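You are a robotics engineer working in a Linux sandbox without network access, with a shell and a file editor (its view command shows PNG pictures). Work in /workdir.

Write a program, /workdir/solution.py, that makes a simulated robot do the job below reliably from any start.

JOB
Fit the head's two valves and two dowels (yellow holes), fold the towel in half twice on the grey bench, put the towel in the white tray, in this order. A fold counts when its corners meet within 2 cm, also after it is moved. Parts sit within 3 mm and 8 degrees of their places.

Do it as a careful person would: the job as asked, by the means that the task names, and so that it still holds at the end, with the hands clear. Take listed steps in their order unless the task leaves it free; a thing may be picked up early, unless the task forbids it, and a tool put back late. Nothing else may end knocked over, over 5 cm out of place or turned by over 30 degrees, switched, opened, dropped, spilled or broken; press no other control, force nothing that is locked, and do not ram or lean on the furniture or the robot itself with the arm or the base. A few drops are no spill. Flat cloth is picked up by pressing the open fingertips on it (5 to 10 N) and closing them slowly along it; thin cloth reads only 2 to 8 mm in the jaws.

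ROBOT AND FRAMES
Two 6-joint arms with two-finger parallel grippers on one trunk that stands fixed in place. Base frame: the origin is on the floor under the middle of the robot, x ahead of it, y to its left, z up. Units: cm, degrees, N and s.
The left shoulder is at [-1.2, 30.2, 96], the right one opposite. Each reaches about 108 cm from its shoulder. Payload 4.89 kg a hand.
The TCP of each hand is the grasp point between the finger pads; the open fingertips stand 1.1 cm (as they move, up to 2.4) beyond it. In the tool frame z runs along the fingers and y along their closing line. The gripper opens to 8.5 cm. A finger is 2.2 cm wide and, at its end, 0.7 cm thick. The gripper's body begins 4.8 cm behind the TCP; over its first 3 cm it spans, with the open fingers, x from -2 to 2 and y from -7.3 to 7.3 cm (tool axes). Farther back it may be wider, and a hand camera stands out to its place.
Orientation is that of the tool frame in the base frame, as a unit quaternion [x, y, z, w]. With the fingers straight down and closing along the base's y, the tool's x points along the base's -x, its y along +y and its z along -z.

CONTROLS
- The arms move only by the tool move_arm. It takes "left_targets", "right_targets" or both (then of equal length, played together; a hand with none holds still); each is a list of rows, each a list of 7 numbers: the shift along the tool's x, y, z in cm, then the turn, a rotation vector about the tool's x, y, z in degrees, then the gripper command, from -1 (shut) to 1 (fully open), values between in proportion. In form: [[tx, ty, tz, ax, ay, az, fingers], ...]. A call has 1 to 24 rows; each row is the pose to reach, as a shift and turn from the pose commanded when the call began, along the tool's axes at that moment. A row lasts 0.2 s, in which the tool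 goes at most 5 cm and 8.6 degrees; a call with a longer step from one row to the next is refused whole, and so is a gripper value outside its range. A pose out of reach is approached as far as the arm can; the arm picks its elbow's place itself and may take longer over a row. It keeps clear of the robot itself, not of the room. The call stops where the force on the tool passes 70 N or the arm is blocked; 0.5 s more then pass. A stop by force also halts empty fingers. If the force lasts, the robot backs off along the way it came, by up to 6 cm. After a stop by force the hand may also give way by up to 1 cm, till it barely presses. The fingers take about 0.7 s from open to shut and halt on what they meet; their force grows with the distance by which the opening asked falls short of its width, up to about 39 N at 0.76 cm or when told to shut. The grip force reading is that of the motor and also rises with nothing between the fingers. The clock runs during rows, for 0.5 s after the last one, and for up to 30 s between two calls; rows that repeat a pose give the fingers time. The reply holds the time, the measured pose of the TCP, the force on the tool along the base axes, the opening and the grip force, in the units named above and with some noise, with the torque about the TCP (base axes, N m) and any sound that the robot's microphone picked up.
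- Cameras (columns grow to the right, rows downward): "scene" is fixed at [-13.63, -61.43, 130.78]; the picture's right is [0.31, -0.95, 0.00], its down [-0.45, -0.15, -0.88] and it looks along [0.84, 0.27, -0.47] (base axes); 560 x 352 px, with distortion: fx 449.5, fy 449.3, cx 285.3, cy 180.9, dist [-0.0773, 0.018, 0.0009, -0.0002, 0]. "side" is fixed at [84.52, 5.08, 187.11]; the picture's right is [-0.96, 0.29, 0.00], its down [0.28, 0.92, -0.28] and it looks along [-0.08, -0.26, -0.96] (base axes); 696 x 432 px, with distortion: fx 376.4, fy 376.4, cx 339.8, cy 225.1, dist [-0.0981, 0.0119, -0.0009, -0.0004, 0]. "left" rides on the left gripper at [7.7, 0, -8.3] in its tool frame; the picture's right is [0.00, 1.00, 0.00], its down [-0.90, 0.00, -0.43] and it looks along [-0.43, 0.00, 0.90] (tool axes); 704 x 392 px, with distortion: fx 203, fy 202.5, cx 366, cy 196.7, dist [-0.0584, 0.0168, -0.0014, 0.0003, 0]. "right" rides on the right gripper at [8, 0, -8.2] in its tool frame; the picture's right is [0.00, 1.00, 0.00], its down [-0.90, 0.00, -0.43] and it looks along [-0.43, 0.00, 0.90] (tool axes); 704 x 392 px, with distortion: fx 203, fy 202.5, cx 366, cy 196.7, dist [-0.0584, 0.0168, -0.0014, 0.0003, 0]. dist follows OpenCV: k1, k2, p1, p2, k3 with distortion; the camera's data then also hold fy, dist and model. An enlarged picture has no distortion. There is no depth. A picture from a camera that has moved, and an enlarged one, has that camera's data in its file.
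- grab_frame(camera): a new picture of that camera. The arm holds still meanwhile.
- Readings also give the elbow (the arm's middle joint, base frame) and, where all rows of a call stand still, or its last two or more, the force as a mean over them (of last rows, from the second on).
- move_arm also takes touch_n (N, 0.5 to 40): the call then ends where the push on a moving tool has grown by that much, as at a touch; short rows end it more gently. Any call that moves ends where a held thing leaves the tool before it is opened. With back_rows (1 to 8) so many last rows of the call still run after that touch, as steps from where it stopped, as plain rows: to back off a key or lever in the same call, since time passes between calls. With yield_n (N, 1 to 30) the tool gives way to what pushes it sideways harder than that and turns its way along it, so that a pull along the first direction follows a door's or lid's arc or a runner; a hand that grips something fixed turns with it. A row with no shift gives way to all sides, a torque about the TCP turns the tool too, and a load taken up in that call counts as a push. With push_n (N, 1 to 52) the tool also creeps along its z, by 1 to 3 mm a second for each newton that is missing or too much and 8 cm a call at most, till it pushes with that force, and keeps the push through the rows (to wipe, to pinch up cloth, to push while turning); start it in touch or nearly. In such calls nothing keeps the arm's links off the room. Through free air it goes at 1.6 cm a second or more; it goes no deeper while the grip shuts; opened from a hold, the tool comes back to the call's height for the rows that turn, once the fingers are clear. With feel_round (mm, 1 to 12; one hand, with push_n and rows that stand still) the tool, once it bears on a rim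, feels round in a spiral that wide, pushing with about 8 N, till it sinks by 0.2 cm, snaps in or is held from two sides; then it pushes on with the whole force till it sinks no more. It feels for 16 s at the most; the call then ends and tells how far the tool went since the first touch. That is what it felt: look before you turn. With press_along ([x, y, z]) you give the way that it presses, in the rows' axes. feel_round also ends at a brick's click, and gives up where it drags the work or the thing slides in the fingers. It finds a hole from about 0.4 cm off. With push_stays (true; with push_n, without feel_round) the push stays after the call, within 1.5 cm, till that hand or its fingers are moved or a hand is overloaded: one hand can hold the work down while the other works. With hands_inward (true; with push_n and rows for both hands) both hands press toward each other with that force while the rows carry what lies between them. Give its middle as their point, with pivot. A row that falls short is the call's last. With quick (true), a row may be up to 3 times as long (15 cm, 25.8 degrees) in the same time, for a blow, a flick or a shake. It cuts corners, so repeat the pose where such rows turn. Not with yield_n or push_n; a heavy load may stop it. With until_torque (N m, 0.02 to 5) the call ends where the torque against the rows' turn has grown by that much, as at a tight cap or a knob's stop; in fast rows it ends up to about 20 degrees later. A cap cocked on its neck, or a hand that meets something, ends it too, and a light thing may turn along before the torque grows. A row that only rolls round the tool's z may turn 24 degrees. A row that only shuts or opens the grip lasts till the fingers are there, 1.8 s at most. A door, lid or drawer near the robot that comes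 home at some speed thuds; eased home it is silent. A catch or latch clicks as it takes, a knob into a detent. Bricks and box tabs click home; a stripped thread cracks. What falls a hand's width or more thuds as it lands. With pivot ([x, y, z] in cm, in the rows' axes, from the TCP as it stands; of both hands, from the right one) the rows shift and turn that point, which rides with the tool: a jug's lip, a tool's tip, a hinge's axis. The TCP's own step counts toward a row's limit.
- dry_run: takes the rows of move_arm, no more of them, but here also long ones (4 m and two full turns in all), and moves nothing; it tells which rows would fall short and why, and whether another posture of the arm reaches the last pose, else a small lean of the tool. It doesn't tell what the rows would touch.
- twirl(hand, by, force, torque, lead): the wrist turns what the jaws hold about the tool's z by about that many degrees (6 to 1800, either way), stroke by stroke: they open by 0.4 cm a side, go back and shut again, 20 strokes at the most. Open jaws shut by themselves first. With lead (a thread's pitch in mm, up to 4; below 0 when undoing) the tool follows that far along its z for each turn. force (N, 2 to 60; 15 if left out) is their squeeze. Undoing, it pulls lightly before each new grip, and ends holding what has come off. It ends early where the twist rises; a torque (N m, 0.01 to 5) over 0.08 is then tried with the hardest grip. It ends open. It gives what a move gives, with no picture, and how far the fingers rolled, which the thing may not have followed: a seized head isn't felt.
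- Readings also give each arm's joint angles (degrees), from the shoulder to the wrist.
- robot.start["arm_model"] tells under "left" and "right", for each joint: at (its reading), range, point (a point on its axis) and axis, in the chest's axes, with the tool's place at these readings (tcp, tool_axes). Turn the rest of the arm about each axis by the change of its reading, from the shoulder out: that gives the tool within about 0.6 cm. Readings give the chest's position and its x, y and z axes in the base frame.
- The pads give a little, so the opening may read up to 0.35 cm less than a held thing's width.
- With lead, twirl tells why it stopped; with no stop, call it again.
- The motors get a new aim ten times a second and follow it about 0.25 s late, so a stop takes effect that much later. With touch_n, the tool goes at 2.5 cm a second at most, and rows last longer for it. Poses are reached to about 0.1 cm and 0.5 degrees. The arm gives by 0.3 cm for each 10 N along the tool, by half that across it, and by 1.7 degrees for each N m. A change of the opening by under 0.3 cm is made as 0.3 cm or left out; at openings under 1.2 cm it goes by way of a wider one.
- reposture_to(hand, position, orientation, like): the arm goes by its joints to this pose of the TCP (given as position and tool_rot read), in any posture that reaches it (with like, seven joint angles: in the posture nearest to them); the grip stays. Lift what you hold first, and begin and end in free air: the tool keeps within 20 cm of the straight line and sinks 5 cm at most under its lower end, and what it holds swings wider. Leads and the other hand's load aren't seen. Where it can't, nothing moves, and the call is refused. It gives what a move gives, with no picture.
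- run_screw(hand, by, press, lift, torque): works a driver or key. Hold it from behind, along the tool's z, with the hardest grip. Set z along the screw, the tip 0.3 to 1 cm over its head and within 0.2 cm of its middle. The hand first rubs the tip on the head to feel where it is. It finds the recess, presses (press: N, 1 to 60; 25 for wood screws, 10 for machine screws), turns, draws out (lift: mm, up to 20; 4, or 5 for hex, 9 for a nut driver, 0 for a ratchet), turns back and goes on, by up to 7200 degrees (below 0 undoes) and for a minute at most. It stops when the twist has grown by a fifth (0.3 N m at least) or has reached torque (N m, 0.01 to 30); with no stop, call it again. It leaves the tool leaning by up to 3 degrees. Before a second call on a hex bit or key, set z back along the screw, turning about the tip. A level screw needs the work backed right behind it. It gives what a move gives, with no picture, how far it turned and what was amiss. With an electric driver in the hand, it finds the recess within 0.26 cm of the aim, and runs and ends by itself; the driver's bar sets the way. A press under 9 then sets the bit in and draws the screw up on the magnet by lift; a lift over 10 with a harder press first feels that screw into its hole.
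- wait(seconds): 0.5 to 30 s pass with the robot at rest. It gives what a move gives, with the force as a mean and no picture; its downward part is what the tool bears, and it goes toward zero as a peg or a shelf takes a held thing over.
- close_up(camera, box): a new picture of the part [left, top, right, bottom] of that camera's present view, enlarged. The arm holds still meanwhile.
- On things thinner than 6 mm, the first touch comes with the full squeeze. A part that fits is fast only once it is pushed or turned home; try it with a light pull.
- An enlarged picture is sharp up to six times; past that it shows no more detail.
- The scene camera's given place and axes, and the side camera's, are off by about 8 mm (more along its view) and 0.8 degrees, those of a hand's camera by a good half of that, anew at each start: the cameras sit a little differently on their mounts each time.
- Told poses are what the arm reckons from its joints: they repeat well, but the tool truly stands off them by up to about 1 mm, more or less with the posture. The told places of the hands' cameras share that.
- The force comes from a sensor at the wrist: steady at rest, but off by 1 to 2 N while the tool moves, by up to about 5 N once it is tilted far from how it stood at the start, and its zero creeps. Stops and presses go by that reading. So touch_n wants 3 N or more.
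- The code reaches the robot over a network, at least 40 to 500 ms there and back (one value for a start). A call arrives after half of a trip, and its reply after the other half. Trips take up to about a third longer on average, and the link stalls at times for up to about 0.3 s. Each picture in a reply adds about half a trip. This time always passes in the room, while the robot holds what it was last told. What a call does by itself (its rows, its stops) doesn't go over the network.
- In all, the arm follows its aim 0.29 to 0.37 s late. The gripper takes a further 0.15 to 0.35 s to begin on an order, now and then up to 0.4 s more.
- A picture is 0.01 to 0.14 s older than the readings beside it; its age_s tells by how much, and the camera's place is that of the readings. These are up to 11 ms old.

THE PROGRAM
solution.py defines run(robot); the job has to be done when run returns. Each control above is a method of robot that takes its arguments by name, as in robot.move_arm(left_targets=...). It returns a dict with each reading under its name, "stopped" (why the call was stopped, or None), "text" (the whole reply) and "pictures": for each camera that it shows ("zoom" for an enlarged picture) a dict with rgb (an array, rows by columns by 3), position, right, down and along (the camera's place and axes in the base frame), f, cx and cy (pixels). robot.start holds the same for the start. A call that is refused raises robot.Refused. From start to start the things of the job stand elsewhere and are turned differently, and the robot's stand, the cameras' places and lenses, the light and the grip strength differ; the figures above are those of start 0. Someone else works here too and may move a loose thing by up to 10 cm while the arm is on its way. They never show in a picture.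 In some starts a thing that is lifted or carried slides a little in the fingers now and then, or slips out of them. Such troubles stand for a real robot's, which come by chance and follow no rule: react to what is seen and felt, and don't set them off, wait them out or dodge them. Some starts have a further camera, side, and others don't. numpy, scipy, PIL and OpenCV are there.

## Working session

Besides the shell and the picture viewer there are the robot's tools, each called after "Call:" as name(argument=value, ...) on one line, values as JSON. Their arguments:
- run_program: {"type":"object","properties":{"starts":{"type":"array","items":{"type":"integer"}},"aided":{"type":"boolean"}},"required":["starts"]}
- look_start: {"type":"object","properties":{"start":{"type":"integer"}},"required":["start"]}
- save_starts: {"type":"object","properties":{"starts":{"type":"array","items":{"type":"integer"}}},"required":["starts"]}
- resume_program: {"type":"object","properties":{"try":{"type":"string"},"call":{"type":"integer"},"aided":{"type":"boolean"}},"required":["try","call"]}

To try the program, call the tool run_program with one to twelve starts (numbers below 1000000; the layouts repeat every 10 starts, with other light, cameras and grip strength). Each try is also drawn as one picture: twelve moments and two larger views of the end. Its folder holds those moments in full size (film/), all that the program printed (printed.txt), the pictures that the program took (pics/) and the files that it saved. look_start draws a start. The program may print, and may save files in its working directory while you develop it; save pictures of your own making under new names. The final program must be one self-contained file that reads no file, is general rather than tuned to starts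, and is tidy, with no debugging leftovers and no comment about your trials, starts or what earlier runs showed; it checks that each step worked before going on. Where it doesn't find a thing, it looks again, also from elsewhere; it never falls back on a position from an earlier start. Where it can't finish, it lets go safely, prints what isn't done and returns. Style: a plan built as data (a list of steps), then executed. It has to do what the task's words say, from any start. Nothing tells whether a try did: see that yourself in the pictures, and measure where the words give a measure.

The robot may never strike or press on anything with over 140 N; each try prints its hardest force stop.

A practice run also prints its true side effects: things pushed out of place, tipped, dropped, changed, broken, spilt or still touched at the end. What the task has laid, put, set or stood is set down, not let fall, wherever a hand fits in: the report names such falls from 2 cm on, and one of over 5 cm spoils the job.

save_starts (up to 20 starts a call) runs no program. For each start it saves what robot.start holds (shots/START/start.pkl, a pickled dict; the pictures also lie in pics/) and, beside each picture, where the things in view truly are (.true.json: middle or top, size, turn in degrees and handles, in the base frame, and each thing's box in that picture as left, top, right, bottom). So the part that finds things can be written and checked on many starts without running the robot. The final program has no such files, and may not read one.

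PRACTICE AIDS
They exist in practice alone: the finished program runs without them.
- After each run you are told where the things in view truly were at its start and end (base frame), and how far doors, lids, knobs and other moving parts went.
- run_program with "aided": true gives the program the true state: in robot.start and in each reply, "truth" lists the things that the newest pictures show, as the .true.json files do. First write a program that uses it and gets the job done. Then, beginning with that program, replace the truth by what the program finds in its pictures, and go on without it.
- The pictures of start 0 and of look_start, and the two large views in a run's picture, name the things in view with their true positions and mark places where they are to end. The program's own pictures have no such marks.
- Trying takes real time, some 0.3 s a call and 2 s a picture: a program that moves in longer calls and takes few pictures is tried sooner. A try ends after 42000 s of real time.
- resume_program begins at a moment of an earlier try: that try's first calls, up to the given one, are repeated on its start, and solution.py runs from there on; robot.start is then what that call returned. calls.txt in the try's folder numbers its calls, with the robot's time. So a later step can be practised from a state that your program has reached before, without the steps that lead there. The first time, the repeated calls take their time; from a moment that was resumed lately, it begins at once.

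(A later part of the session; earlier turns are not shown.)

```bash
cd /workdir && cat src/40_rig.py
```

```text
# ---------------------------------------------------------------- the robot

HUBS = {LEFT: (62.0, 5.0), RIGHT: (62.0, -42.0)}
CAREFUL_BELOW = 86.0


def finger_outlines(opening):
    """Corner sets, in tool axes from the shut fingertips, of what a hand's camera sees of it."""
    end, gap = -tip_retreat(opening), opening / 2
    parts = [list(itertools.product((-2.2, 2.2), (-4.2, 4.2), (-7.0, -9.5)))]
    for side in (-1, 1):
        pad = [(gap - 0.15, end + 0.2), (gap + 0.9, end + 0.2), (gap + 1.5, end - 0.6),
               (gap + 1.6, end - 4.2), (gap - 0.15, end - 4.2)]
        links = [(gap - 0.2, end - 3.7), (gap + 3.3, end - 4.2), (7.3, -9.0), (0.8, -9.0)]
        parts.append([(x, side * y, z) for x in (-1.3, 1.3) for y, z in pad])
        parts.append([(x, side * y, z) for x in (-2.1, 2.1) for y, z in links])
    return [np.array(part, float) for part in parts]


def exposure(poses):
    """How long a way takes, weighted by how far a load would fall and how near to the bench's front edge."""
    path = np.vstack([between(a, b, 4.0, 8.0) for a, b in zip(poses, poses[1:])])
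    height, inside = path[:, 2] - BENCH, path[:, 0] - BENCH_LOW[0]
    return np.sum(0.02 * height + 1 / (1 + np.exp((inside - 3 - 0.6 * height) / 3)))


def low_ways(start, goal):
    """Ways that keep low till they are well over the bench."""
    for ahead, aside, lift, rise in itertools.product((0, 6, 12, 20), (-4, 0, 4, 10, 20), (0, 3.5), (0, 6, 12)):
        inland = shifted(start, (ahead, aside, lift))
        top = max(inland[2] + rise, goal[2])
        for shares, short in itertools.product(((0, 0), (0, 1), (0.12, 0.12), (0.5, 0.7), (1, 1)), (0.0, 0.3)):
            low, high = start[3:] + np.outer(shares, (goal - start)[3:])
            yield [shifted(start, lift * UP), np.r_[inland[:3], low], np.r_[inland[:2], top, high],
                   np.r_[goal[:2] + short * (inland - goal)[:2], top, goal[3:]], goal]


class Rig:
    """The robot's controls in terms of poses in the base frame."""

    def __init__(self, robot):
        self.robot, self.state = robot, robot.start
        chest = np.array(robot.start["chest position"], float)
        self.arms = {hand: Arm(robot.start["arm_model"][hand], chest) for hand in (LEFT, RIGHT)}
        self.asked = {hand: self.opening(hand) for hand in self.arms}
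        self.mounts = {hand: np.zeros(6) for hand in self.arms}
        self.obstacles = {}

    def call(self, control, **arguments):
        reply = getattr(self.robot, control)(**arguments)
        if "left_position" in reply and "right_position" in reply:
            self.state = reply
        return reply

    def tool(self, hand):
        axes = Rotation.from_quat(self.state[hand + "_tool_rot"]).as_matrix()
        return np.array(self.state[hand + "_position"], float), axes

    def pose(self, hand):
        tcp, axes = self.tool(hand)
        return self.arms[hand].unwound(pose_from(tcp + TIP * axes[:, 2], axes))

    def opening(self, hand):
        return float(self.state[hand + "_opening"])

    def force(self, hand):
        return np.array(self.state[hand + "_contact_force"], float)

    def row(self, hand, pose, opening):
        tcp, axes = self.tool(hand)
        goal = axes_of(pose)
        shift = axes.T @ (pose[:3] - TIP * goal[:, 2] - tcp)
        fingers = np.clip(2 * opening / FULL_OPENING - 1, -1, 1)
        return [round(float(v), 4) for v in (*shift, *turn_of(axes.T @ goal), fingers)]

    def play(self, paths, openings=None, **options):
        """Runs through one pose a row, for one hand or both. Tells why it stopped early, or None."""
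        count = len(next(iter(paths.values())))
        calls = -(-count // 22)
        for part in np.array_split(np.arange(count), calls):
            targets = {}
            for hand, path in paths.items():
                widths = (openings or {}).get(hand, [self.asked[hand]] * count)
                targets[hand + "_targets"] = [self.row(hand, path[k], widths[k]) for k in part]
                self.asked[hand] = widths[part[-1]]
            reply = self.call("move_arm", **targets, **options)
            stopped = reply["stopped"] or next((key for key in reply if "out of reach" in key), None)
            if stopped:
                return stopped
        return None

    def path(self, hand, poses, step=4.0, angle=8.0):
        stations = [self.pose(hand)] + [self.arms[hand].unwound(pose) for pose in poses]
        return np.vstack([between(a, b, step, angle) for a, b in zip(stations, stations[1:])])

    def move(self, hand, *poses, step=4.0, angle=8.0, **options):
        """Goes straight from pose to pose."""
        return self.play({hand: self.path(hand, poses, step, angle)}, **options)

    def move_both(self, goals, step=3.0, angle=8.0, **options):
        """Takes the hands through their lists of poses in step with each other."""
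        paths = {hand: [self.pose(hand)] for hand in goals}
        for poses in zip(*goals.values()):
            ends = {hand: self.arms[hand].unwound(pose) for hand, pose in zip(goals, poses)}
            count = max(len(between(paths[hand][-1], ends[hand], step, angle)) for hand in goals)
            for hand, path in paths.items():
                path.extend(np.linspace(path[-1], ends[hand], count + 1)[1:])
        return self.play({hand: path[1:] for hand, path in paths.items()}, **options)

    def shift(self, hand, by, **options):
        return self.move(hand, shifted(self.pose(hand), np.asarray(by, float)), **options)

    def grip(self, hand, opening, rows=1, **options):
        """Sets the opening in so many even steps and tells what it then reads."""
        widths = [*np.linspace(self.opening(hand), opening, rows + 1)[1:], opening]
        self.play({hand: [self.pose(hand)] * len(widths)}, {hand: widths}, **options)
        return self.opening(hand)

    def stand(self, hand, rows, **options):
        return self.play({hand: [self.pose(hand)] * rows}, **options)

    def surroundings(self, hand, without=()):
        """All that this hand and its arm keep clear of, the other arm included."""
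        things = [thing for name, thing in self.obstacles.items() if name not in without]
        other = LEFT if hand == RIGHT else RIGHT
        spheres = self.arms[other].spheres(self.pose(other), self.opening(other))
        if spheres is not None and other not in without:
            things.append(Spheres(spheres + [0, 0, 0, 0.5]))
        return things

    def clearance(self, hand, pose, opening, without=()):
        arm = self.arms[hand]
        return arm.clearance(arm.unwound(pose), opening, self.surroundings(hand, without))

    def route(self, hand, goal, opening):
        """Of some simple ways to the goal that keep clear of everything, the shortest or the safest for a load."""
        arm, things = self.arms[hand], self.surroundings(hand)
        start, goal = self.pose(hand), arm.unwound(goal)
        margins = [min(arm.clearance(pose, opening, things) - 0.2, 2.0) for pose in (start, goal)]
        if margins[1] < -0.2:
            raise Setback(f"the {hand} hand has no room at {np.round(goal[:3])}")

        @functools.cache
        def is_clear(a, b):
            for pose in between(np.array(a), np.array(b), 2.0, 6.0)[::-1]:
                needed = min(2.0, *(margin + 0.1 * length(pose[:2] - end[:2])
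                                    for margin, end in zip(margins, (start, goal))))
                if arm.clearance(pose, opening, things) < needed:
                    return False
            return True

        def withdrawn(pose, rise, inward=0.0, leaning=1.0):
            return make_pose([*(pose[:2] + inward * (HUBS[hand] - pose[:2])), pose[2] + rise],
                             leaning * pose[3:5], pose[5])

        ways = [[goal]]
        for manner in itertools.product((0, 5, 12, 22), (0.0, 0.25, 0.6, 1.0, (1.0, 0.0)), (1.0, 0.0)):
            first, last = withdrawn(start, *manner), withdrawn(goal, *manner)
            ways += [[first, goal], [last, goal], [(first + last) / 2, goal], [first, last, goal]]
            ways.append([withdrawn(start, manner[0]), first, last, withdrawn(goal, manner[0]), goal])
        ways.sort(key=lambda way: sum(length(b[:3] - a[:3]) + 1 for a, b in zip([start] + way, way)))
        if len(arm.load):
            ways = sorted([*ways, *low_ways(start, goal)], key=lambda way: exposure([start, *way]))
        for way in ways:
            if all(is_clear(tuple(a), tuple(b)) for a, b in zip([start] + way, way)):
                return way
        raise Setback(f"the {hand} hand has no clear way to {np.round(goal[:3])}")

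    def travel(self, hand, goal, opening=None):
        """Goes to a pose through free air, feeling its way where it comes down among the things on the bench."""
        path = self.path(hand, self.route(hand, goal, max(self.opening(hand), opening or 0.0)))
        if opening is not None:
            self.asked[hand] = opening
        free = 1 + max(np.flatnonzero((path[:, 2] > CAREFUL_BELOW) | (path[:, 0] < BENCH_LOW[0])), default=len(path))
        stopped = self.play({hand: path[:free]})
        if not stopped and free < len(path):
            stopped = self.play({hand: path[free:]}, touch_n=12)
        if stopped or length(self.pose(hand)[:3] - goal[:3]) > 1.0:
            raise Setback(f"the {hand} hand did not arrive ({stopped or 'out of reach'})")

    def view(self, camera, picture):
        hidden = []
        for hand, arm in self.arms.items():
            pose, opening = self.pose(hand), self.opening(hand)
            spheres = arm.spheres(pose, opening)
            if hand == camera:
                hidden += [pose[:3] + part @ axes_of(pose).T for part in finger_outlines(opening)]
            elif spheres is not None:
                hidden += [sphere[:3] + 0.85 * sphere[3] * CUBE for sphere in spheres]
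        return View(picture, self.mounts.get(camera, np.zeros(6)), hidden)

    def look(self, camera):
        return self.view(camera, self.call("grab_frame", camera=camera)["pictures"][camera])

    def lens(self, hand, pose):
        """The view, without a new picture, that a hand's camera has at a pose."""
        start, picture = self.robot.start, dict(self.robot.start["pictures"][hand])
        axes = axes_of(pose)
        change = axes @ Rotation.from_quat(start[hand + "_tool_rot"]).as_matrix().T
        offset = np.subtract(picture["position"], start[hand + "_position"])
        picture.update({k: change @ picture[k] for k in ("right", "down", "along")})
        picture["position"] = pose[:3] - TIP * axes[:, 2] + change @ offset
        return View(picture, self.mounts[hand])

    def share_seen(self, hand, pose, points):
        """The share of the points that a hand's camera sees at a pose, past its fingers and their load."""
        load = np.vstack([sphere[:3] + sphere[3] * CUBE for sphere in self.arms[hand].load])
        lens = self.lens(hand, pose)
        lens.hidden = [pose[:3] + part @ axes_of(pose).T for part in [load, *finger_outlines(self.opening(hand))]]
        return lens.sample(lens.open_part(), points).mean()

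    def zoom(self, hand, place, radius):
        """An enlarged picture of what lies within the radius of a place."""
        lens = self.lens(hand, self.pose(hand))
        pixels = lens.project(place + radius * np.vstack([lens.axes.T, -lens.axes.T]))
        size = np.array(lens.rgb.shape[1::-1])
        low = np.clip(pixels.min(axis=0), 0, size - 40)
        high = np.clip(pixels.max(axis=0), low + 40, size)
        reply = self.call("close_up", camera=hand, box=[int(v) for v in (*low, *high)])
        return self.view(hand, reply["pictures"]["zoom"])

    def facing(self, hand, place, distance, lean, yaw, off_axis=(0.0, 0.0)):
        """The pose at which a hand's camera has the place at this distance and off its axis."""
        lens = self.lens(hand, make_pose((0, 0, 0), lean, yaw))
        return make_pose(place - lens.place - distance * lens.axes @ unit([*off_axis, 1.0]), lean, yaw)

    def inspect(self, hand, points, distance, wish, unlike=(), rise=0.25):
        """An enlarged picture of the points, from where they are in sight along about the wished way."""
        place = points.mean(axis=0)
        choices = []
        for lean_x, lean_y, yaw in itertools.product(range(-15, 46, 10), range(-35, 36, 10), range(-120, 121, 30)):
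            pose = self.facing(hand, place, distance, (lean_x, lean_y), yaw, (0.0, -rise))
            eye = self.lens(hand, pose).place
            way = unit(place - eye)
            sight = points[:, None] - np.arange(1.5, 13, 0.8)[:, None] * way
            hidden = np.any([thing.distance(sight) < 0.1 for thing in self.obstacles.values()
                             if isinstance(thing, Box)], axis=(0, 2)).mean()
            alike = sum(max(0.0, 0.5 - length(way - unit(place - view.place))) for view in unlike)
            effort = 0.002 * length(pose[3:] - self.pose(hand)[3:])
            choices.append((length(way - unit(wish)) + 2 * hidden + 2 * alike + effort, pose))
        self.travel(hand, self.first_free(hand, choices, self.opening(hand), 1.2))
        return self.zoom(hand, place, np.linalg.norm(points - place, axis=1).max() + 1.5)

    def first_free(self, hand, choices, opening, room):
        """Of pairs of cost and pose, the cheapest pose that has this much room."""
        for _, pose in sorted(choices, key=lambda choice: choice[0]):
            if self.clearance(hand, pose, opening) > room:
                return pose
        raise Setback(f"the {hand} hand has no room")
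```

```bash
cd /workdir && cat src/60_fitting.py
```

```text
# ---------------------------------------------------------------- fitting valves and dowels

Hold = namedtuple("Hold", "slant swing depth side")
STEM_SLANT = 55
HOVER = 3.5
FOR_MOVING_ONLY = 10.0
HEAD_SHIFT = 4.0


def width_at(part, hold):
    return 2 * (part.kind.top_radius if hold.depth < part.kind.shank else part.kind.radius)


def jaw_for(part, hold):
    return width_at(part, hold) + 0.75


def stands(part):
    return part.axis[2] < -0.9


def hold_pose(part, hold):
    """The pose in which the fingers close on a part, and how far they reach past its axis.

    They meet it at a depth under its top and at a slant to its axis, swung about that axis,
    with the camera on the side of its top (1) or of its tip (-1).
    """
    inward = heading(0) if stands(part) else unit(part.axis * part.axis[2] - UP)
    inward = turn(hold.swing * part.axis) @ inward
    cos, sin, _ = heading(hold.slant)
    along, outward = cos * part.axis + sin * inward, hold.side * (cos * inward - sin * part.axis)
    axes = np.c_[outward, cross(along, outward), along]
    place = part.at(hold.depth)
    floor = part.tip[2] if stands(part) else part.top[2] - part.kind.top_radius
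    lowest = place[2] - np.abs(axes[2, :2]) @ [1.1, jaw_for(part, hold) / 2 + 0.68]
    bite = min(0.3, (floor + 0.06 - lowest) / along[2])
    return pose_from(place + bite * along, axes), bite


def holds_for(part):
    """Ways to hold a part, each with its cost."""
    if stands(part):
        return [(0.04 * slant + 0.3 * (side < 0), Hold(slant, swing, 0.35 - 0.012 * slant, side))
                for slant in (0, 8, 16, 24, 32) for swing in range(0, 360, 15) for side in (1, -1)]
    if part.kind == DOWEL:
        return [(0.05 * abs(swing), Hold(50, swing, 0.0, 1)) for swing in (0, 10, -10)]
    holds = [(0.03 * abs(swing), Hold(STEM_SLANT, swing, part.kind.shank + 1.4, 1)) for swing in (0, 8, -8, 16, -16)]
    for slant, swing, side in itertools.product(range(52, 125, 6), range(-40, 41, 4), (1, -1)):
        cost = FOR_MOVING_ONLY + 0.02 * abs(swing) + 0.01 * abs(slant - 82) + 0.5 * (side < 0)
        holds += [(cost + 0.2 * farther, Hold(slant, swing, 4.1 - 0.02 * slant + farther, side)) for farther in (0, 1, 2, 3.5)]
        holds += [(cost + 1.0, Hold(slant, swing, at_rim, side)) for at_rim in (-0.4, 0.5)]
    return holds


def best_hold(rig, part):
    """The cheapest hold for which the hand has room, with its cost."""
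    arm, things, best = rig.arms[RIGHT], rig.surroundings(RIGHT, ["bench"]), (np.inf, None)
    for cost, hold in sorted(holds_for(part)):
        if cost + 0.3 > best[0]:
            break
        (pose, bite), jaw = hold_pose(part, hold), jaw_for(part, hold)
        if bite < (0.25 if hold.depth < part.kind.shank else 0.15 - 0.6 * abs(heading(hold.slant)[0])):
            continue
        pose = arm.unwound(pose)
        room = min(arm.clearance(shifted(pose, rise * UP), jaw, things) for rise in (0.0, HOVER))
        if room > 0.05 and arm.clearance(pose, jaw, [ROOM["bench"]]) > -0.1:
            best = min(best, (cost + 0.5 / min(room, 1.5) + 0.002 * abs(pose[5]), hold), key=lambda pair: pair[0])
    return best


def bringing(pose, held, goal, spin):
    """The pose at which the held part lies like the goal, with the hand turned by spin about the vertical."""
    axis = turn(spin * UP) @ held.axis
    change = turn(angle_between(axis, goal.axis) * unit(cross(axis, goal.axis))) @ turn(spin * UP)
    return pose_from(goal.tip + change @ (pose[:3] - held.tip), change @ axes_of(pose))


def measured(views, part, kinds):
    """The part as close views show it, and how well they show it."""
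    for blur, slides in ((0.1, (0.0, -0.5, 0.5)), (0.035, (0.0,))):
        edges = Edges(views, part.middle, blur)
        if stands(part):
            part, score = edges.fit_standing(part, 2 * blur)
            continue
        starts = [Part(kind, at_height(part.at(slide), part.top[2] + kind.top_radius - part.kind.top_radius), part.axis)
                  for kind in kinds for slide in slides]
        part, score = max((edges.fit_lying(start, 2 * blur) for start in starts),
                          key=lambda fit: fit[1] + 0.2 * fit[0].kind.top_radius)
    return part, score


def single_out(scene, guesses, kinds):
    """The first of the guessed parts that close views confirm, and those views."""
    for guess in guesses:
        views = []
        for wish in ((0.25, 0.0, -1.0), 0.6 * guess.axis - UP):
            views.append(scene.rig.inspect(RIGHT, guess.spheres()[::2, :3], 24, wish, views))
        part, score = measured(views, guess, kinds)
        note("close", part, score)
        scene.avoid_all_but(guess)
        if score > 0.36:
            scene.follow_head()
            return part, views
    raise Setback("no part is where one seemed to be")


def check_held(scene):
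    """Makes sure that the part is still in the fingers, and sees whether it has slid in them."""
    rig, part = scene.rig, scene.held()
    if rig.opening(RIGHT) < 2 * part.kind.radius - 0.25:
        raise Setback(f"the {part.kind.name} is not in the fingers")
    pose = rig.pose(RIGHT)
    axes, view = axes_of(pose), rig.zoom(RIGHT, part.at(1.0), 2.2)

    def slid(values):
        change = turn(10 * values[3] * axes[:, 1])
        return Part(part.kind, pose[:3] + change @ (part.top - pose[:3]) + axes @ values[:3], change @ part.axis)

    values = np.zeros(4)
    for blur in (0.08, 0.03):
        edges = Edges([view], part.top, blur, (0.0, 1.0, 0.4))
        values, score = climb(lambda v: edges.score(slid(v)) - 0.1 * length(v), values, np.full(4, 2 * blur))
    _, unmoved = climb(lambda v: edges.score(slid([*v, 0.0])) - 3.0 * length(v) ** 2, np.zeros(3), np.full(3, 0.04))
    note("in hand", part, score, unmoved, values, edges.agreement(slid(values)))
    if score > unmoved + 0.12:
        scene.note_held(slid(values * [1, 0, 1, 1]))
        note("SLID", scene.held())


def pick(scene, part, views, kinds):
    """Takes a part up. Tells whether it can be fitted as it is held."""
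    rig = scene.rig
    cost, hold = best_hold(rig, part)
    note("hold", None, cost, hold)
    if hold is None:
        raise Setback(f"the hand has no room at the {part.kind.name}")
    rig.travel(RIGHT, shifted(hold_pose(part, hold)[0], HOVER * UP), opening=jaw_for(part, hold))
    view = rig.zoom(RIGHT, part.at(1.5), 1.5 + 0.3 * part.kind.length)
    seen, _ = measured([view, *views], part, kinds)
    shown = Edges([view], seen.middle, 0.07).agreement(seen)[:2].max()
    note("last", seen, shown)
    if shown < 0.25:
        raise Setback(f"the {part.kind.name} has moved")
    if seen.kind != part.kind:
        return pick(scene, seen, [view, *views], [seen.kind])
    part, (pose, _) = seen, hold_pose(seen, hold)
    rig.move(RIGHT, shifted(pose, 2.5 * UP), pose, step=0.4, touch_n=4)
    if length(rig.pose(RIGHT)[:3] - pose[:3]) > 0.3:
        raise Setback(f"something is in the way at the {part.kind.name}")
    note("down", None, rig.pose(RIGHT) - pose, rig.force(RIGHT))
    if abs(rig.grip(RIGHT, 0.0) - width_at(part, hold)) > 0.3:
        note("missed", None, rig.opening(RIGHT))
        rig.grip(RIGHT, jaw_for(part, hold))
        raise Setback(f"the fingers missed the {part.kind.name}")
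    pose = rig.pose(RIGHT)
    between_pads = np.eye(3) - np.outer(*[axes_of(pose)[:, 1]] * 2)
    scene.note_held(Part(part.kind, pose[:3] + between_pads @ (part.top - pose[:3]), between_pads @ part.axis))
    rig.shift(RIGHT, HOVER * UP, step=0.4)
    check_held(scene)
    return hold.slant == STEM_SLANT


def let_go(scene, gap, away):
    rig = scene.rig
    rig.grip(RIGHT, rig.opening(RIGHT) + gap)
    scene.note_held(None)
    clear = shifted(rig.pose(RIGHT), away)
    if rig.move(RIGHT, clear, step=0.4):
        rig.move(RIGHT, clear, step=0.4)


def free_place(scene):
    """Where and how the held part can be laid so that the hand can take it as it has to for fitting."""
    rig, arm, held = scene.rig, scene.rig.arms[RIGHT], scene.held()
    things = rig.surroundings(RIGHT, ["bench"])
    places = at_height(Chart(BENCH_LOW + 9, BENCH_HIGH - 9, 1 / 3).places.reshape(-1, 2), BENCH + 1)
    rooms = np.min([thing.distance(places) for thing in things], axis=0)
    safety = 5 * np.minimum(rooms, 10.0) + 2 * np.minimum(places[:, 0] - BENCH_LOW[0], 20.0)
    order = np.argsort(np.linalg.norm(places - held.middle, axis=1) - safety)
    spins = sorted(range(-180, 180, 30), key=abs)
    for needed, k, spin in itertools.product((1.8, 0.7), order[rooms[order] > 5.0], spins):
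        yaw = bearing(held.axis) + spin
        goal, *rolled = [Part.lying(held.kind, places[k] - held.kind.length / 2 * heading(yaw + roll), yaw + roll)
                         for roll in (0, -12, 12)]
        poses = [bringing(rig.pose(RIGHT), held, goal, spin)]
        poses += [hold_pose(part, Hold(STEM_SLANT, 0, part.kind.shank + 1.4, 1))[0] for part in rolled]
        if all(arm.clearance(arm.unwound(shifted(pose, rise * UP)), rig.opening(RIGHT) + 0.8, things) > needed
               for pose in poses for rise in (0.0, HOVER + 1)):
            return goal, poses[0]
    raise Setback(f"there is no free place for the {held.kind.name}")


def lay_aside(scene):
    rig = scene.rig
    goal, pose = free_place(scene)
    rig.travel(RIGHT, shifted(pose, HOVER * UP))
    check_held(scene)
    rig.move(RIGHT, bringing(rig.pose(RIGHT), scene.held(), goal, 0.0), step=0.3, touch_n=4)
    note("laid", goal, rig.pose(RIGHT) - pose)
    let_go(scene, 0.8, HOVER * UP)
    return goal


def upright_over(scene, bore, spin=0.0):
    """The pose at which the held part stands with its tip at the mouth of a bore."""
    held = scene.held()
    goal = Part(held.kind, scene.head.mouth(bore) + held.kind.length * UP, -UP)
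    return scene.rig.arms[RIGHT].unwound(bringing(scene.rig.pose(RIGHT), held, goal, spin))


def lookout_for(scene, bore, rise):
    """A pose with the held part upright near its bore and the yellow holes in view."""
    rig = scene.rig
    outward = unit(at_height(scene.head.mouth(bore) - scene.head.middle, 0.0))
    rings = np.vstack([circle(hole, RING_RADIUS + 0.3, 12) for hole in scene.head.holes])
    wished, choices = 1.0 if scene.held().kind in VALVES else -0.5, []
    for spin in range(-180, 180, 10):
        pose = upright_over(scene, bore, spin)
        if min(rig.clearance(RIGHT, pose + [0, 0, -2, 0, 0, turned], 1.5, ["head", "pipe", *scene.fitted])
               for turned in (-6, 6)) < 1.5:
            continue
        camera_side = unit(at_height(axes_of(pose)[:, 0], 0.0))
        for aside in (0.0, -4.5, 4.5):
            lookout = shifted(pose, rise + 1.5 * UP - 4.5 * camera_side + aside * cross(UP, camera_side))
            cost = abs(camera_side @ outward - wished) + 0.003 * abs(pose[5]) - 0.03 * lookout[0]
            choices.append((cost - 3.0 * rig.share_seen(RIGHT, lookout, rings), lookout))
    return rig.first_free(RIGHT, choices, 1.5, 1.0)


def approach(scene, bore, rise):
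    """Brings the held part upright near its bore, anew if the head is no longer where it was."""
    rig = scene.rig
    for _ in range(3):
        lookout = lookout_for(scene, bore, rise)
        rig.travel(RIGHT, lookout)
        scene.follow_head()
        note("lookout", None, lookout, length(rig.pose(RIGHT)[:3] - lookout[:3]))
        check_held(scene)
        if length(rig.pose(RIGHT)[:3] - lookout[:3]) < 1.0:
            return
    raise Setback("the head's yellow holes do not show past the hand")


def find_bore(rig, pose, depth, push):
    """Feels for a bore's mouth with the held part's tip, round the pose at which it should be there."""
    down = [float(v) for v in -rig.tool(RIGHT)[1][2]]
    for attempt, width in enumerate((3, 3, 3, 4, 6)):
        aim = shifted(pose, 0.1 * bool(attempt) * heading(120 * attempt))
        rig.move(RIGHT, shifted(aim, 0.3 * UP), step=0.3)
        rig.move(RIGHT, shifted(aim, -1.5 * depth * UP), step=0.12, touch_n=4)
        note("touch", None, rig.pose(RIGHT) - pose, rig.force(RIGHT))
        for manner in ({"yield_n": 2}, {"feel_round": width}):
            if rig.pose(RIGHT)[2] > pose[2] - depth:
                rig.stand(RIGHT, 8, press_along=down, push_n=push, **manner)
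                note("felt", None, rig.pose(RIGHT) - pose, rig.force(RIGHT))
        if rig.pose(RIGHT)[2] < pose[2] - depth:
            return True
        rig.shift(RIGHT, (pose[2] + 0.3 - rig.pose(RIGHT)[2]) * UP, step=0.3)
    return False


def insert(scene, bore):
    """Sets the held part into its bore and lets go of it."""
    rig, kind = scene.rig, scene.held().kind
    rise = (DECK + 2.0 - scene.head.mouth(bore)[2]) * UP
    approach(scene, bore, rise)
    pose = upright_over(scene, bore)
    if rig.move(RIGHT, shifted(pose, rise), step=1.5) or rig.move(RIGHT, shifted(pose, 0.6 * UP), step=0.5, touch_n=4):
        raise Setback(f"the {kind.name} did not get to its bore")
    if not find_bore(rig, pose, *((0.9, 7) if kind in VALVES else (0.3, 16))):
        rig.move(RIGHT, shifted(pose, rise), step=0.5)
        raise Setback(f"the {kind.name} did not find its bore")
    let_go(scene, 0.4, -5.0 * axes_of(pose)[:, 2])
    rig.shift(RIGHT, 3.0 * UP)
    scene.fitted[bore] = kind
    scene.note_head(scene.head)


def draw_head_aside(scene):
    """Draws the head a little away from the block and the loose parts, with the shut fingertips in its chamber."""
    rig, head = scene.rig, scene.head
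    rim = np.vstack([at_height(points, BENCH + 1) for box in head.boxes().values() for points, _ in box.edges(None)])

    def room(way):
        moved = rim + HEAD_SHIFT * way
        spare = min(moved[:, 0].min() - BENCH_LOW[0] + 1, rig.obstacles["tray"].distance(moved).min() + 1)
        return 3 * min(spare, 1.0) + length(head.middle + HEAD_SHIFT * way - rig.obstacles["block"].middle) + 3 * way[1]

    way = max((heading(angle) for angle in range(0, 360, 15)), key=room)
    rig.travel(RIGHT, make_pose(head.middle + 4.0 * UP, yaw=wrap(2 * bearing(way)) / 2), opening=0.0)
    if not rig.shift(RIGHT, -4.7 * UP, step=0.4, touch_n=5):
        rig.shift(RIGHT, (HEAD_SHIFT + 1.4) * way, step=0.4, touch_n=25)
    note("drawn", None, way, rig.pose(RIGHT), rig.force(RIGHT))
    rig.move(RIGHT, *(shifted(rig.pose(RIGHT), rise * UP - 0.7 * way) for rise in (0.0, 6.0)), step=0.7)


def set_valve(scene):
    kinds = [kind for kind in VALVES if kind not in scene.fitted.values()]
    if scene.held():
        guesses = [lay_aside(scene)]
    else:
        if scene.misses in (2, 4):
            scene.follow_head()
            draw_head_aside(scene)
        scene.survey()
        scene.misses += 1
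        lying = scene.lying(kinds[-1])
        scene.loose += lying[:len(kinds)]
        guesses = itertools.chain(lying, scene.strayed(kinds[-1]))
    for _ in range(3):
        fittable = pick(scene, *single_out(scene, guesses, kinds), kinds)
        scene.misses = 0
        if fittable:
            return insert(scene, "big guide" if scene.held().kind == BIG_VALVE else "small guide")
        guesses = [lay_aside(scene)]
    raise Setback("the valve cannot be held as it has to be")


def set_dowel(scene):
    if not scene.held():
        scene.survey()
        guesses = scene.loose or itertools.chain(scene.lying(DOWEL), scene.strayed(DOWEL))
        pick(scene, *single_out(scene, guesses, [DOWEL]), [DOWEL])
    insert(scene, next(bore for bore in ("first hole", "second hole") if bore not in scene.fitted))


def shows_seated(scene, bore):
    """Whether a close view shows the rim of the part in this bore where it belongs."""
    scene.rig.inspect(RIGHT, circle(scene.head.middle, 4.5, 4), 22, -UP)
    view = scene.follow_head()
    part = scene.seated(scene.fitted[bore], bore)
    note("seat", part, Edges([view], part.top, 0.04).agreement(part))
    return Edges([view], part.top, 0.04).agreement(part)[1] > 0.3


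def press_home(scene):
    """Presses on the part last set in with the shut fingertips, and checks that it is down at its place."""
    rig, (bore, kind) = scene.rig, list(scene.fitted.items())[-1]
    forces = (8,) if kind in VALVES else (15, 30, 48)
    if not shows_seated(scene, bore):
        forces = (5,) + forces
    top = scene.seated(kind, bore).top
    if kind in VALVES:
        top = top + 0.2 * unit(at_height(scene.head.middle - top, 0.0))
    above = make_pose(at_height(top, DECK + 4.5), yaw=wrap(2 * bearing(scene.head.middle - top) + 180) / 2)
    rig.travel(RIGHT, above, opening=0.0)
    rig.move(RIGHT, np.r_[top - 0.5 * UP, above[3:]], step=0.25, touch_n=4)
    for force in (*forces, 3):
        if -0.3 < rig.pose(RIGHT)[2] - top[2] < 0.75:
            rig.stand(RIGHT, 9, push_n=force, yield_n=2)
        note("pressed", None, rig.pose(RIGHT)[2] - top[2], rig.force(RIGHT))
    proud = rig.pose(RIGHT)[2] - top[2]
    rig.move(RIGHT, above, step=1.0)
    if abs(proud) > 0.2 or not shows_seated(scene, bore):
        before = scene.head.middle
        if shows_seated(scene, bore) and 0 < proud < 0.75 or length(scene.head.middle - before) > 0.3:
            raise Setback(f"the {kind.name} is not yet home")
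        del scene.fitted[bore], rig.obstacles[bore]
        raise Undone(f"the {kind.name} is not in its bore")


def back_off(scene):
    """Gets the right hand clear of the work after a setback."""
    rig, held = scene.rig, scene.held()
    rig.stand(RIGHT, 3)
    if held and rig.opening(RIGHT) < 2 * held.kind.radius - 0.25:
        scene.note_held(None)
    for _ in range(4):
        if rig.clearance(RIGHT, rig.pose(RIGHT), rig.opening(RIGHT), ["side wall"]) < 1.5:
            rig.shift(RIGHT, 2.5 * UP, step=0.5)
```

```bash
cd /workdir && cat src/50_head.py src/52_boxes.py src/54_parts.py src/56_scene.py
```

```text
# ---------------------------------------------------------------- finding the head

BENCH = 73.0
DECK = BENCH + 10.03
RING_RADIUS, RING_SPACING = 0.815, 9.08


def circle(centre, radius, count=48):
    """Points on level circles, one row of them for each radius."""
    return centre + np.multiply.outer(radius, np.array([heading(a) for a in np.arange(count) * 360 / count]))


def fit_circle(points):
    """The centre, radius and scatter of points on a level circle."""
    flat = points[:, :2]
    *centre, rest = np.linalg.lstsq(np.c_[2 * flat, np.ones(len(flat))], (flat ** 2).sum(axis=1), rcond=None)[0]
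    radii = np.linalg.norm(flat - centre, axis=1)
    return np.array([*centre, points[0, 2]]), radii.mean(), radii.std()


def outlines(mask, least=1):
    found = cv2.findContours(mask.astype(np.uint8), cv2.RETR_EXTERNAL, cv2.CHAIN_APPROX_NONE)[0]
    return sorted((line[:, 0] for line in found if len(line) >= least), key=cv2.contourArea, reverse=True)


def yellowness(view):
    """How yellow each pixel is, and whether it is as yellow as the rings round the dowel holes."""
    image = view.smooth(0.8)
    yellow = np.minimum(image[..., 0], 1.15 * image[..., 1]) - image[..., 2]
    return yellow, (yellow > 0.36 * image.max(axis=2)) & (yellow > 14)


def yellow_rings(view):
    """The centre and the outer edge's pixels of each yellow ring that shows whole."""
    yellow, mask = yellowness(view)
    rings = []
    for line in outlines(mask, 16):
        hull = cv2.convexHull(line)[:, 0]
        if len(hull) < 6:
            continue
        centre, radius, scatter = fit_circle(view.on_level(hull, DECK))
        if abs(radius - RING_RADIUS) > 0.17 or scatter > 0.06:
            continue
        radii = np.linspace(radius - 0.15, radius + 0.2, 36)
        values = view.sample(yellow, circle(centre, radii))
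        values = values - values[-4:].mean(axis=0)
        inside = np.clip(values / np.maximum(values[:4].mean(axis=0), 1), 0, 1).sum(axis=0)
        edge = centre + circle(np.zeros(3), 1.0) * (radii[0] + 0.01 * (inside - 0.5))[:, None]
        rings.append((centre, view.project(edge)))
    return rings


def ring_pair(rings, slack):
    pairs = [pair for pair in itertools.combinations(rings, 2)
             if abs(length(pair[0][0] - pair[1][0]) - RING_SPACING) < slack]
    return pairs[0] if pairs else None


def fit_rings(views, holes):
    """The places of the two dowel holes and the camera's mount with which the views agree best."""
    seen = [(view.picture, k, edge) for view in views for centre, edge in yellow_rings(view)
            for k, hole in enumerate(holes) if length(centre - hole) < 3.5]
    if min(sum(k == hole for _, k, _ in seen) for hole in (0, 1)) < 4:
        raise Setback("the yellow holes do not show")

    def misfit(values):
        errors = [np.linalg.norm(View(picture, values[4:]).on_level(edge, DECK)[:, :2] - values[2 * k:2 * k + 2], axis=1)
                  - RING_RADIUS for picture, k, edge in seen]
        return np.concatenate([*errors, 0.05 * values[4:], [20 * (length(values[:2] - values[2:4]) - RING_SPACING)]])

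    fit = least_squares(misfit, np.r_[holes[0][:2], holes[1][:2], np.zeros(6)], loss="soft_l1", f_scale=0.03)
    note("calibrated", None, len(seen), fit.x, np.percentile(np.abs(fit.fun), [50, 95]) * 10)
    if np.percentile(np.abs(fit.fun), 95) > 0.2:
        raise Setback("the views of the yellow holes disagree")
    return at_height(fit.x[:4].reshape(2, 2), DECK), fit.x[4:]


class Head:
    """The cylinder head. Its measures are given in the frame of its two yellow holes."""

    BORES = {"big guide": (1.055, -0.985, -4.0), "small guide": (-1.305, 0.905, -4.0),
             "first hole": (-RING_SPACING / 2, 0.0, 0.0), "second hole": (RING_SPACING / 2, 0.0, 0.0)}
    BOLT_HOLES = ((0.25, -5.0, 0.0), (-0.9, 4.9, 0.0))

    def __init__(self, holes):
        self.holes, self.middle = holes, holes.mean(axis=0)
        self.yaw = bearing(holes[1] - holes[0])

    @classmethod
    def seen_in(cls, views, holes):
        """Of the two ways round that the head may lie, the one whose bolt holes are dark."""
        def contrast(head):
            values = [view.sample(view.smooth(1.0)[..., 1], circle(head.place(hole), [0.3, 0.8]))
                      for view in views for hole in cls.BOLT_HOLES]
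            return np.mean([np.log((outer + 10) / (inner + 10)) * (inner > 0) * (outer > 0) for inner, outer in values])

        return max((cls(holes), cls(holes[::-1])), key=contrast)

    def followed(self, view):
        """The head as the view shows it near its known place, or None if it is not there."""
        blur = 0.09 * view.focal[0] / length(self.middle - view.place)
        yellow = cv2.GaussianBlur(yellowness(view)[1].astype(np.float32), (0, 0), blur)

        def moved(values):
            return self.middle + [*values[:2], 0.0] + (self.holes - self.middle) @ turn(10 * values[2] * UP).T

        def overlap(values):
            rings = [view.sample(yellow, circle(hole, RING_RADIUS + np.array([-0.09, 0.09]))) for hole in moved(values)]
            return np.mean([inner - outer for inner, outer in rings]) - 0.1 * length(values)

        values, score = climb(overlap, np.zeros(3), np.full(3, 0.1))
        return Head(moved(values)) if score > 0.17 else None

    def place(self, local):
        return self.middle + turn(self.yaw * UP) @ local

    def mouth(self, bore):
        return self.place(self.BORES[bore])

    def boxes(self):
        return {"head": Box(self.place((-0.25, 0.6, -5.0)), (17.8, 17.5, 10.0), self.yaw - 125.2),
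                "pipe": Box(self.place((7.6, -6.8, -6.0)), (3.4, 4.4, 8.0), self.yaw - 125.2)}


# ---------------------------------------------------------------- finding the block and the tray

BENCH_LOW, BENCH_HIGH = np.array([57.3, -74.5]), np.array([109.6, 16.8])
BLOCK_SIZE, TRAY_SIZE = (14.0, 5.0, 3.6), (28.0, 21.5, 2.8)


def warmth(view):
    """How much redder than the picture's greys each pixel is: wood is warm, the towel is cold."""
    image = view.smooth(0.7) + 3
    ratio = np.log(image[..., 0] / image[..., 2])
    greys = ratio[(np.abs(ratio) < 0.3) & (image[..., 1] > 25)]
    return ratio - np.float32(np.percentile(greys, 30) if len(greys) else 0)


def woodness(view):
    return np.clip((warmth(view) - 0.42) / 0.12, -1, 1) * view.open_part()


def blueness(view):
    return np.clip((-warmth(view) - 0.3) / 0.1, -1, 1) * view.open_part()


def whiteness(view):
    shade, free = np.log(view.smooth(0.7).min(axis=2) + 3), view.open_part()
    chart = Chart(BENCH_LOW, BENCH_HIGH, 1)
    on_bench = chart.draw(view, shade, BENCH)[chart.draw(view, free * (np.abs(warmth(view)) < 0.4), BENCH) > 0.99]
    if len(on_bench) < 50:
        return 0 * free
    return np.clip((shade - np.float32(np.percentile(on_bench, 45)) - 0.25) / 0.1, -1, 1) * free


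def find_box(views, likeness, size):
    """The box of this size on the bench whose outline best encloses what looks like it, or None."""
    marks = [likeness(view) for view in views]
    chart = Chart(BENCH_LOW - 3, BENCH_HIGH - [0, 10], 3)
    drawn = np.array([chart.draw(view, mark, BENCH + size[2]) for view, mark in zip(views, marks)])
    agreed = (drawn.sum(axis=0) > 0.3 * np.abs(drawn).sum(axis=0) + 0.1).astype(np.uint8)
    lines = outlines(cv2.morphologyEx(agreed, cv2.MORPH_OPEN, np.ones((7, 7), np.uint8)))
    if not lines or cv2.contourArea(lines[0]) < 0.3 * size[0] * size[1] * chart.scale ** 2:
        return None
    middle, _, yaw = cv2.minAreaRect(chart.place(lines[0]).astype(np.float32))
    sums = [np.cumsum(np.pad(mark, 1), axis=1) for mark in marks]

    def box(values):
        return Box((*values[:2], BENCH + size[2] / 2), size, values[2])

    def enclosed(values):
        total = 0.0
        for view, running in zip(views, sums):
            hull = cv2.convexHull(view.project(box(values).corners()).astype(np.float32))[:, 0] + [0.5, 1]
            line = np.vstack([np.linspace(a, b, 40) for a, b in zip(hull, np.roll(hull, -1, axis=0))])
            along = ndimage.map_coordinates(running, ((line[1:] + line[:-1]) / 2).T[::-1], order=1, mode="nearest")
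            total += along @ np.diff(line[:, 1])
        return total

    fits = [climb(enclosed, (*middle, yaw + quarter), (0.6, 0.6, 3.0)) for quarter in (0, 90)]
    return box(max(fits, key=lambda fit: fit[1])[0])


def find_tray(views):
    tray = find_box(views, whiteness, TRAY_SIZE)
    for blur in (0.4, 0.15) if tray else ():
        tray, _ = Edges(views, tray.middle, blur, None).fit(
            lambda values: Tray((*values[:2], BENCH + TRAY_SIZE[2] / 2), TRAY_SIZE, values[2]),
            (*tray.middle[:2], tray.yaw), (2 * blur, 2 * blur, 4 * blur))
    return tray


def find_heap(views):
    """A box round all that is blue."""
    chart = Chart(BENCH_LOW, BENCH_HIGH, 2)
    votes = sum(chart.draw(view, blueness(view), BENCH + 1) for view in views)
    lines = outlines(votes > 0.5)
    if not lines:
        raise Setback("the towel is not to be seen")
    middle, size, yaw = cv2.minAreaRect(chart.place(lines[0]).astype(np.float32))
    return Box((*middle, BENCH + 2.0), (*size, 4.0), yaw)


# ---------------------------------------------------------------- finding valves and dowels

Kind = namedtuple("Kind", "name length top_radius radius shank sunk")
BIG_VALVE = Kind("big valve", 7.8, 1.365, 0.275, 1.5, 5.15)
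SMALL_VALVE = Kind("small valve", 7.8, 1.165, 0.275, 1.35, 5.2)
DOWEL = Kind("dowel", 2.0, 0.45, 0.45, 0.1, 0.8)
VALVES = (BIG_VALVE, SMALL_VALVE)


class Part:
    """A valve or a dowel: the middle of its upper end and the way from there to its tip."""

    def __init__(self, kind, top, axis):
        self.kind, self.top, self.axis = kind, np.asarray(top, float), unit(axis)
        self.middle, self.tip = self.at(kind.length / 2), self.at(kind.length)

    @classmethod
    def lying(cls, kind, place, yaw, level=BENCH):
        """The part as it rests on its side, on its tip or on the bench's front edge."""
        way = heading(yaw)
        borne = np.clip((place[0] - BENCH_LOW[0] - 0.2) / max(-way[0], 1e-3), 3.0, 7.7)
        slope = (kind.top_radius - kind.radius) / borne
        return cls(kind, at_height(place, level + kind.top_radius), way - slope * UP)

    def at(self, depth):
        return self.top + np.multiply.outer(depth, self.axis)

    def carried(self, start, end):
        """The part after the hand that holds it has gone from one pose to another."""
        change = axes_of(end) @ axes_of(start).T
        return Part(self.kind, end[:3] + change @ (self.top - start[:3]), change @ self.axis)

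    def across(self, eye):
        side = unit(cross(self.axis, self.middle - eye))
        return side, cross(side, self.axis)

    def spheres(self):
        kind, (side, far) = self.kind, self.across(self.middle + [1.0, 2.0, 9.0])
        ring = circle(np.zeros(3), kind.top_radius - kind.radius, 10)[:, :2] @ [side, far]
        points = np.vstack([self.at(np.arange(0.3, kind.length, 0.6)), self.at(0.2) + ring])
        return np.c_[points, np.full(len(points), kind.radius)]

    def edges(self, eye):
        """For the shank, the top and the tip, points on the edges that show from the eye and their directions."""
        kind, (side, far) = self.kind, self.across(eye)
        shank = self.at(np.linspace(kind.shank, kind.length - 0.2, 10))
        outward, around = COMPASS @ [side, far], COMPASS @ [far, -side]
        end = slice(3, 10) if (self.tip - eye) @ self.axis < 0 else slice(15, 22)
        return [(np.vstack([shank + kind.radius * side, shank - kind.radius * side]), self.axis),
                (self.at(0.02) + kind.top_radius * outward, around),
                (self.tip + 0.95 * kind.radius * outward[end], around[end])]


COMPASS = circle(np.zeros(3), 1.0, 24)[:, :2]


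def edge_field(shade, sigma, free):
    """For each pixel the cosine and sine of twice its gradient's angle, faded where it is weak, and whether it counts."""
    right, down = (cv2.Sobel(shade, -1, *order) * (sigma / 8) for order in ((1, 0), (0, 1)))
    weight = free / ((right ** 2 + down ** 2).mean(axis=2) + 0.015 ** 2)
    return np.dstack([(right ** 2 - down ** 2).mean(axis=2) * weight, (2 * right * down).mean(axis=2) * weight, free])


class Edges:
    """The edges in some views, at a blur in cm as seen at a place; weights tell how much a thing's edges count."""

    def __init__(self, views, place, blur, weights=(1.0, 1.0, 0.2)):
        self.views, self.weights, self.fields = views, weights, []
        for view in views:
            sigma = max(0.8, blur * view.focal[0] / length(place - view.place))
            self.fields.append(edge_field(np.log(view.smooth(sigma) + 12), sigma, view.open_part()))

    def agreement(self, thing):
        """How well each of a thing's edges shows, from -1 to 1."""
        sums = []
        for view, field in zip(self.views, self.fields):
            edges = thing.edges(view.place)
            points = np.vstack([points for points, _ in edges])
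            x, y = (view.project(np.vstack([points + 0.02 * way for points, way in edges])) - view.project(points)).T
            values = view.sample(field, points)
            match = (values[:, 0] * (y * y - x * x) - values[:, 1] * 2 * x * y) / (x * x + y * y + 1e-12)
            firsts = np.cumsum([0] + [len(points) for points, _ in edges[:-1]])
            sums.append(np.add.reduceat([match, values[:, 2] + 0.3 / len(self.views)], firsts, axis=1))
        return np.divide(*np.sum(sums, axis=0))

    def score(self, thing):
        agreement = self.agreement(thing)
        weights = np.ones(len(agreement)) if self.weights is None else np.array(self.weights)
        return (2 * np.average(agreement, weights=weights) + agreement[weights >= 1].min()) / 3

    def fit(self, make, start, steps):
        values, score = climb(lambda values: self.score(make(values)), start, steps)
        return make(values), score

    def fit_lying(self, part, step):
        level = part.top[2] - part.kind.top_radius
        return self.fit(lambda values: Part.lying(part.kind, values, values[2], level),
                        (*part.top[:2], bearing(part.axis)), (step, step, 120 * step / part.kind.length))

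    def fit_standing(self, part, step):
        return self.fit(lambda values: Part(part.kind, at_height(values, part.top[2]), -UP), part.top[:2], (step, step))


def shanks(views, kind, level, support, count=24):
    """The middles and bearings of pairs of edges on a level surface that look like the shank of this kind."""
    chart = Chart(BENCH_LOW - [6, 2], BENCH_HIGH, 8)
    field = np.zeros(3)
    for view in views:
        shade = chart.draw(view, np.log(view.smooth(0.6) + 12), level + 0.6)
        free = ndimage.binary_erosion(chart.draw(view, view.open_part(), level + 0.6) > 0.99, iterations=2)
        field = field + edge_field(cv2.GaussianBlur(shade, (0, 0), 0.6), 1.0, free)
    field = field[..., :2] / (field[..., 2:] + 0.7)
    offsets, span = Chart((-9, -9), (9.1, 9.1), chart.scale).places, 0.85 * (kind.length - kind.shank)
    answers, yaws = [], np.arange(0, 180, 4.0)
    for yaw in yaws:
        match = (field @ heading(-2 * yaw)[:2]).astype(np.float32)
        along, off = np.abs(offsets @ heading(yaw)[:2]), offsets @ heading(yaw + 90)[:2]
        course = (along < span / 2) - 0.6 * (np.abs(along - span / 2 - 2.5 - span / 4) < span / 4)
        lines = [np.exp(-((off - side * 0.9 * kind.radius) / 0.12) ** 2) * course for side in (-1, 1)]
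        answers.append(np.minimum(*(cv2.filter2D(match, -1, line / line.clip(0).sum(), borderType=cv2.BORDER_CONSTANT)
                                    for line in lines)))
    best, found = np.max(answers, axis=0), []
    if support:
        best[support.distance(at_height(chart.places, BENCH + 0.2)) > 0] = 0
    while len(found) < count and best.max() > 0.1:
        cell = np.unravel_index(best.argmax(), best.shape)
        found.append((chart.places[cell], yaws[np.argmax([answer[cell] for answer in answers])]))
        best[np.linalg.norm(chart.places - chart.places[cell], axis=-1) < 0.6 * span] = 0
    return found


def find_lying(views, kind, level, support=None):
    """The parts like this kind that may lie on a level surface, with their scores, best first."""
    found = []
    edges = Edges(views, at_height((BENCH_LOW + BENCH_HIGH) / 2, level), 0.1)
    for (middle, yaw), flip in itertools.product(shanks(views, kind, level, support), (0, 180)):
        guesses = [Part.lying(kind, middle - share * kind.length * heading(yaw + flip)[:2], yaw + flip, level)
                   for share in np.arange(0.3, 0.9, 0.03)]
        part, score = edges.fit_lying(max(guesses, key=edges.score), 0.2)
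        if np.all((BENCH_LOW + 0.3 < part.top[:2]) & (part.top[:2] < BENCH_HIGH - 0.3)):
            found.append((part, score))
    distinct = []
    for part, score in sorted(found, key=lambda fit: -fit[1]):
        if all(Spheres(other.spheres()).distance(part.spheres()[:, :3]).min() > 0.1 for other, _ in distinct):
            distinct.append((part, score))
    return distinct


# ---------------------------------------------------------------- the scene

ROOM = {"bench": Box.spanning((*BENCH_LOW, 0), (*BENCH_HIGH, BENCH)),
        "side wall": Box.spanning((-50, -100, 0), (130, -75, 250)),
        "back wall": Box.spanning((110, -100, 0), (130, 100, 250)),
        "shelf": Box.spanning((69.7, 20, 0), (115, 120, 200))}
REST = {LEFT: make_pose((42, 20, 100)), RIGHT: make_pose((50, -50, 105))}
LOOKOUTS = np.array([(58, -52, 104, 15, 0, 0), (66, -64, 100, 0, -18, 90), (88, -64, 100, 12, -18, 90),
                     (88, -38, 104, 12, 0, 0), (74, -22, 106, 10, 5, 0), (74, -52, 104, 0, -10, 0)], float)
RING_VIEWS = ((28, (25, 0), 0, (0, -0.2)), (20, (25, 0), 0, (0.6, -0.3)), (20, (25, 0), 0, (-0.6, -0.3)),
              (20, (5, 15), 70, (0, -0.2)), (20, (5, -15), -70, (0, -0.2)), (19, (-8, 0), 0, (0, -0.45)))
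PEGS = [(along, across, 3.8) for along in (-4.8, 4.8) for across in (-1.7, 1.7)]


class Scene:
    """What has been seen of the things on the bench."""

    def __init__(self, rig):
        self.rig, self.head, self.views = rig, None, []
        self.loose, self.fitted, self.in_fingers, self.misses = [], {}, None, 0
        self.towel, self.folds, self.facing, self.spreads = None, None, 180, 0
        rig.obstacles.update(ROOM)

    def held(self):
        """The part in the right hand, where it is now."""
        return self.in_fingers and self.in_fingers[0].carried(self.in_fingers[1], self.rig.pose(RIGHT))

    def note_held(self, part):
        pose = self.rig.pose(RIGHT)
        self.in_fingers = part and (part, pose)
        spheres = part.spheres() if part else np.zeros((0, 4))
        self.rig.arms[RIGHT].load = np.c_[(spheres[:, :3] - pose[:3]) @ axes_of(pose), spheres[:, 3]]

    def overview(self, pose):
        self.rig.travel(RIGHT, pose, opening=0.0)
        lens = self.rig.lens(RIGHT, pose)
        box = [*(lens.centre - [1.0, 0.9] * lens.focal), *(lens.centre + [1.0, 0.22] * lens.focal)]
        reply = self.rig.call("close_up", camera=RIGHT, box=[max(int(v), 0) for v in box])
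        return self.rig.view(RIGHT, reply["pictures"]["zoom"])

    def note_head(self, head):
        self.head = head
        self.rig.obstacles.update(head.boxes())
        for bore, kind in self.fitted.items():
            self.rig.obstacles[bore] = Spheres(self.seated(kind, bore).spheres())

    def seated(self, kind, bore):
        return Part(kind, self.head.mouth(bore) + (kind.length - kind.sunk) * UP, -UP)

    def calibrate(self):
        """Finds the head, and from several views of its rings how the right camera sits on its hand."""
        rig = self.rig
        pair = next(filter(None, (ring_pair(yellow_rings(self.overview(pose)), 1.0) for pose in LOOKOUTS)), None)
        if pair is None:
            raise Setback("the head's yellow holes are not to be seen")
        holes = np.array([centre for centre, _ in pair])
        middle, views = holes.mean(axis=0), []
        rig.obstacles["head"] = Box(middle - 5 * UP, (26, 26, 10))
        for distance, lean, yaw, off_axis in RING_VIEWS:
            pose = rig.facing(RIGHT, middle, distance, lean, yaw, off_axis)
            if rig.clearance(RIGHT, pose, 0.0) > 1.0:
                rig.travel(RIGHT, pose)
                views.append(rig.zoom(RIGHT, middle, 6.2))
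        holes, rig.mounts[RIGHT] = fit_rings(views, holes)
        self.note_head(Head.seen_in([View(view.picture, rig.mounts[RIGHT]) for view in views], holes))

    def follow_head(self):
        """Checks that the head is where it was, and looks for it if it is not. Gives the view that shows it."""
        rig = self.rig
        view = rig.zoom(RIGHT, self.head.middle, 6.2)
        head = self.head.followed(view)
        for pose in [rig.facing(RIGHT, self.head.middle, 30, (0, 0), 0, (0, -0.4)), *LOOKOUTS]:
            if head:
                break
            pair = ring_pair(yellow_rings(self.overview(pose)), 0.5)
            if pair:
                holes = at_height([centre for centre, _ in pair], self.head.middle[2])
                view = rig.inspect(RIGHT, circle(holes.mean(axis=0), 5.0, 4), 24, -UP)
                head = Head.seen_in([view], holes).followed(view)
        if not head:
            raise Setback("the head is not to be seen")
        self.note_head(head)
        return view

    def look_round(self):
        """Looks over the bench from several sides."""
        if self.head is None:
            self.calibrate()
        self.views = [self.overview(pose) for pose in LOOKOUTS]
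        self.follow_head()
        return self.views

    def survey(self):
        """Notes what stands on the bench and is in the arms' way."""
        obstacles = self.rig.obstacles
        self.look_round()
        views = self.views_past("head", "pipe")
        block, tray = find_box(views, woodness, BLOCK_SIZE), find_tray(views)
        if block is None or tray is None:
            raise Setback("the block or the tray is not to be seen")
        obstacles.update(block=block, tray=tray, towel=find_heap(views))
        edges = Edges(views, block.middle, 0.06)
        fits = [edges.fit_standing(Part(DOWEL, block.middle + block.axes @ peg, -UP), 0.15) for peg in PEGS]
        self.loose = [part for part, score in sorted(fits, key=lambda fit: -fit[1]) if score > 0.27]

    def views_past(self, *names):
        """The views of the last survey with these things blotted out."""
        hidden = [self.rig.obstacles[name].corners(0.1) for name in names]
        return [View(view.picture, self.rig.mounts[RIGHT], view.hidden + hidden) for view in self.views]

    def lying(self, kind):
        """The parts of about this kind that the last survey shows on the bench, best first."""
        found = find_lying(self.views_past("head", "pipe", "towel", "block", "tray"), kind, BENCH)
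        for part, score in found[:4]:
            note("guess", part, score)
        return [part for part, score in found[:4] if score > 0.25]

    def strayed(self, kind):
        """The parts of about this kind that the last survey shows on top of other things."""
        for name, level in (("tray", BENCH + Tray.FLOOR), ("head", DECK), ("block", BENCH + BLOCK_SIZE[2])):
            for part, score in find_lying(self.views, kind, level, self.rig.obstacles[name])[:2]:
                if score > 0.3:
                    yield part

    def avoid_all_but(self, part):
        self.loose = [other for other in self.loose if length(other.middle - part.middle) > 1.5]
        self.rig.obstacles["loose"] = Spheres(np.vstack([np.zeros((1, 4)), *(other.spheres() for other in self.loose)]))
```

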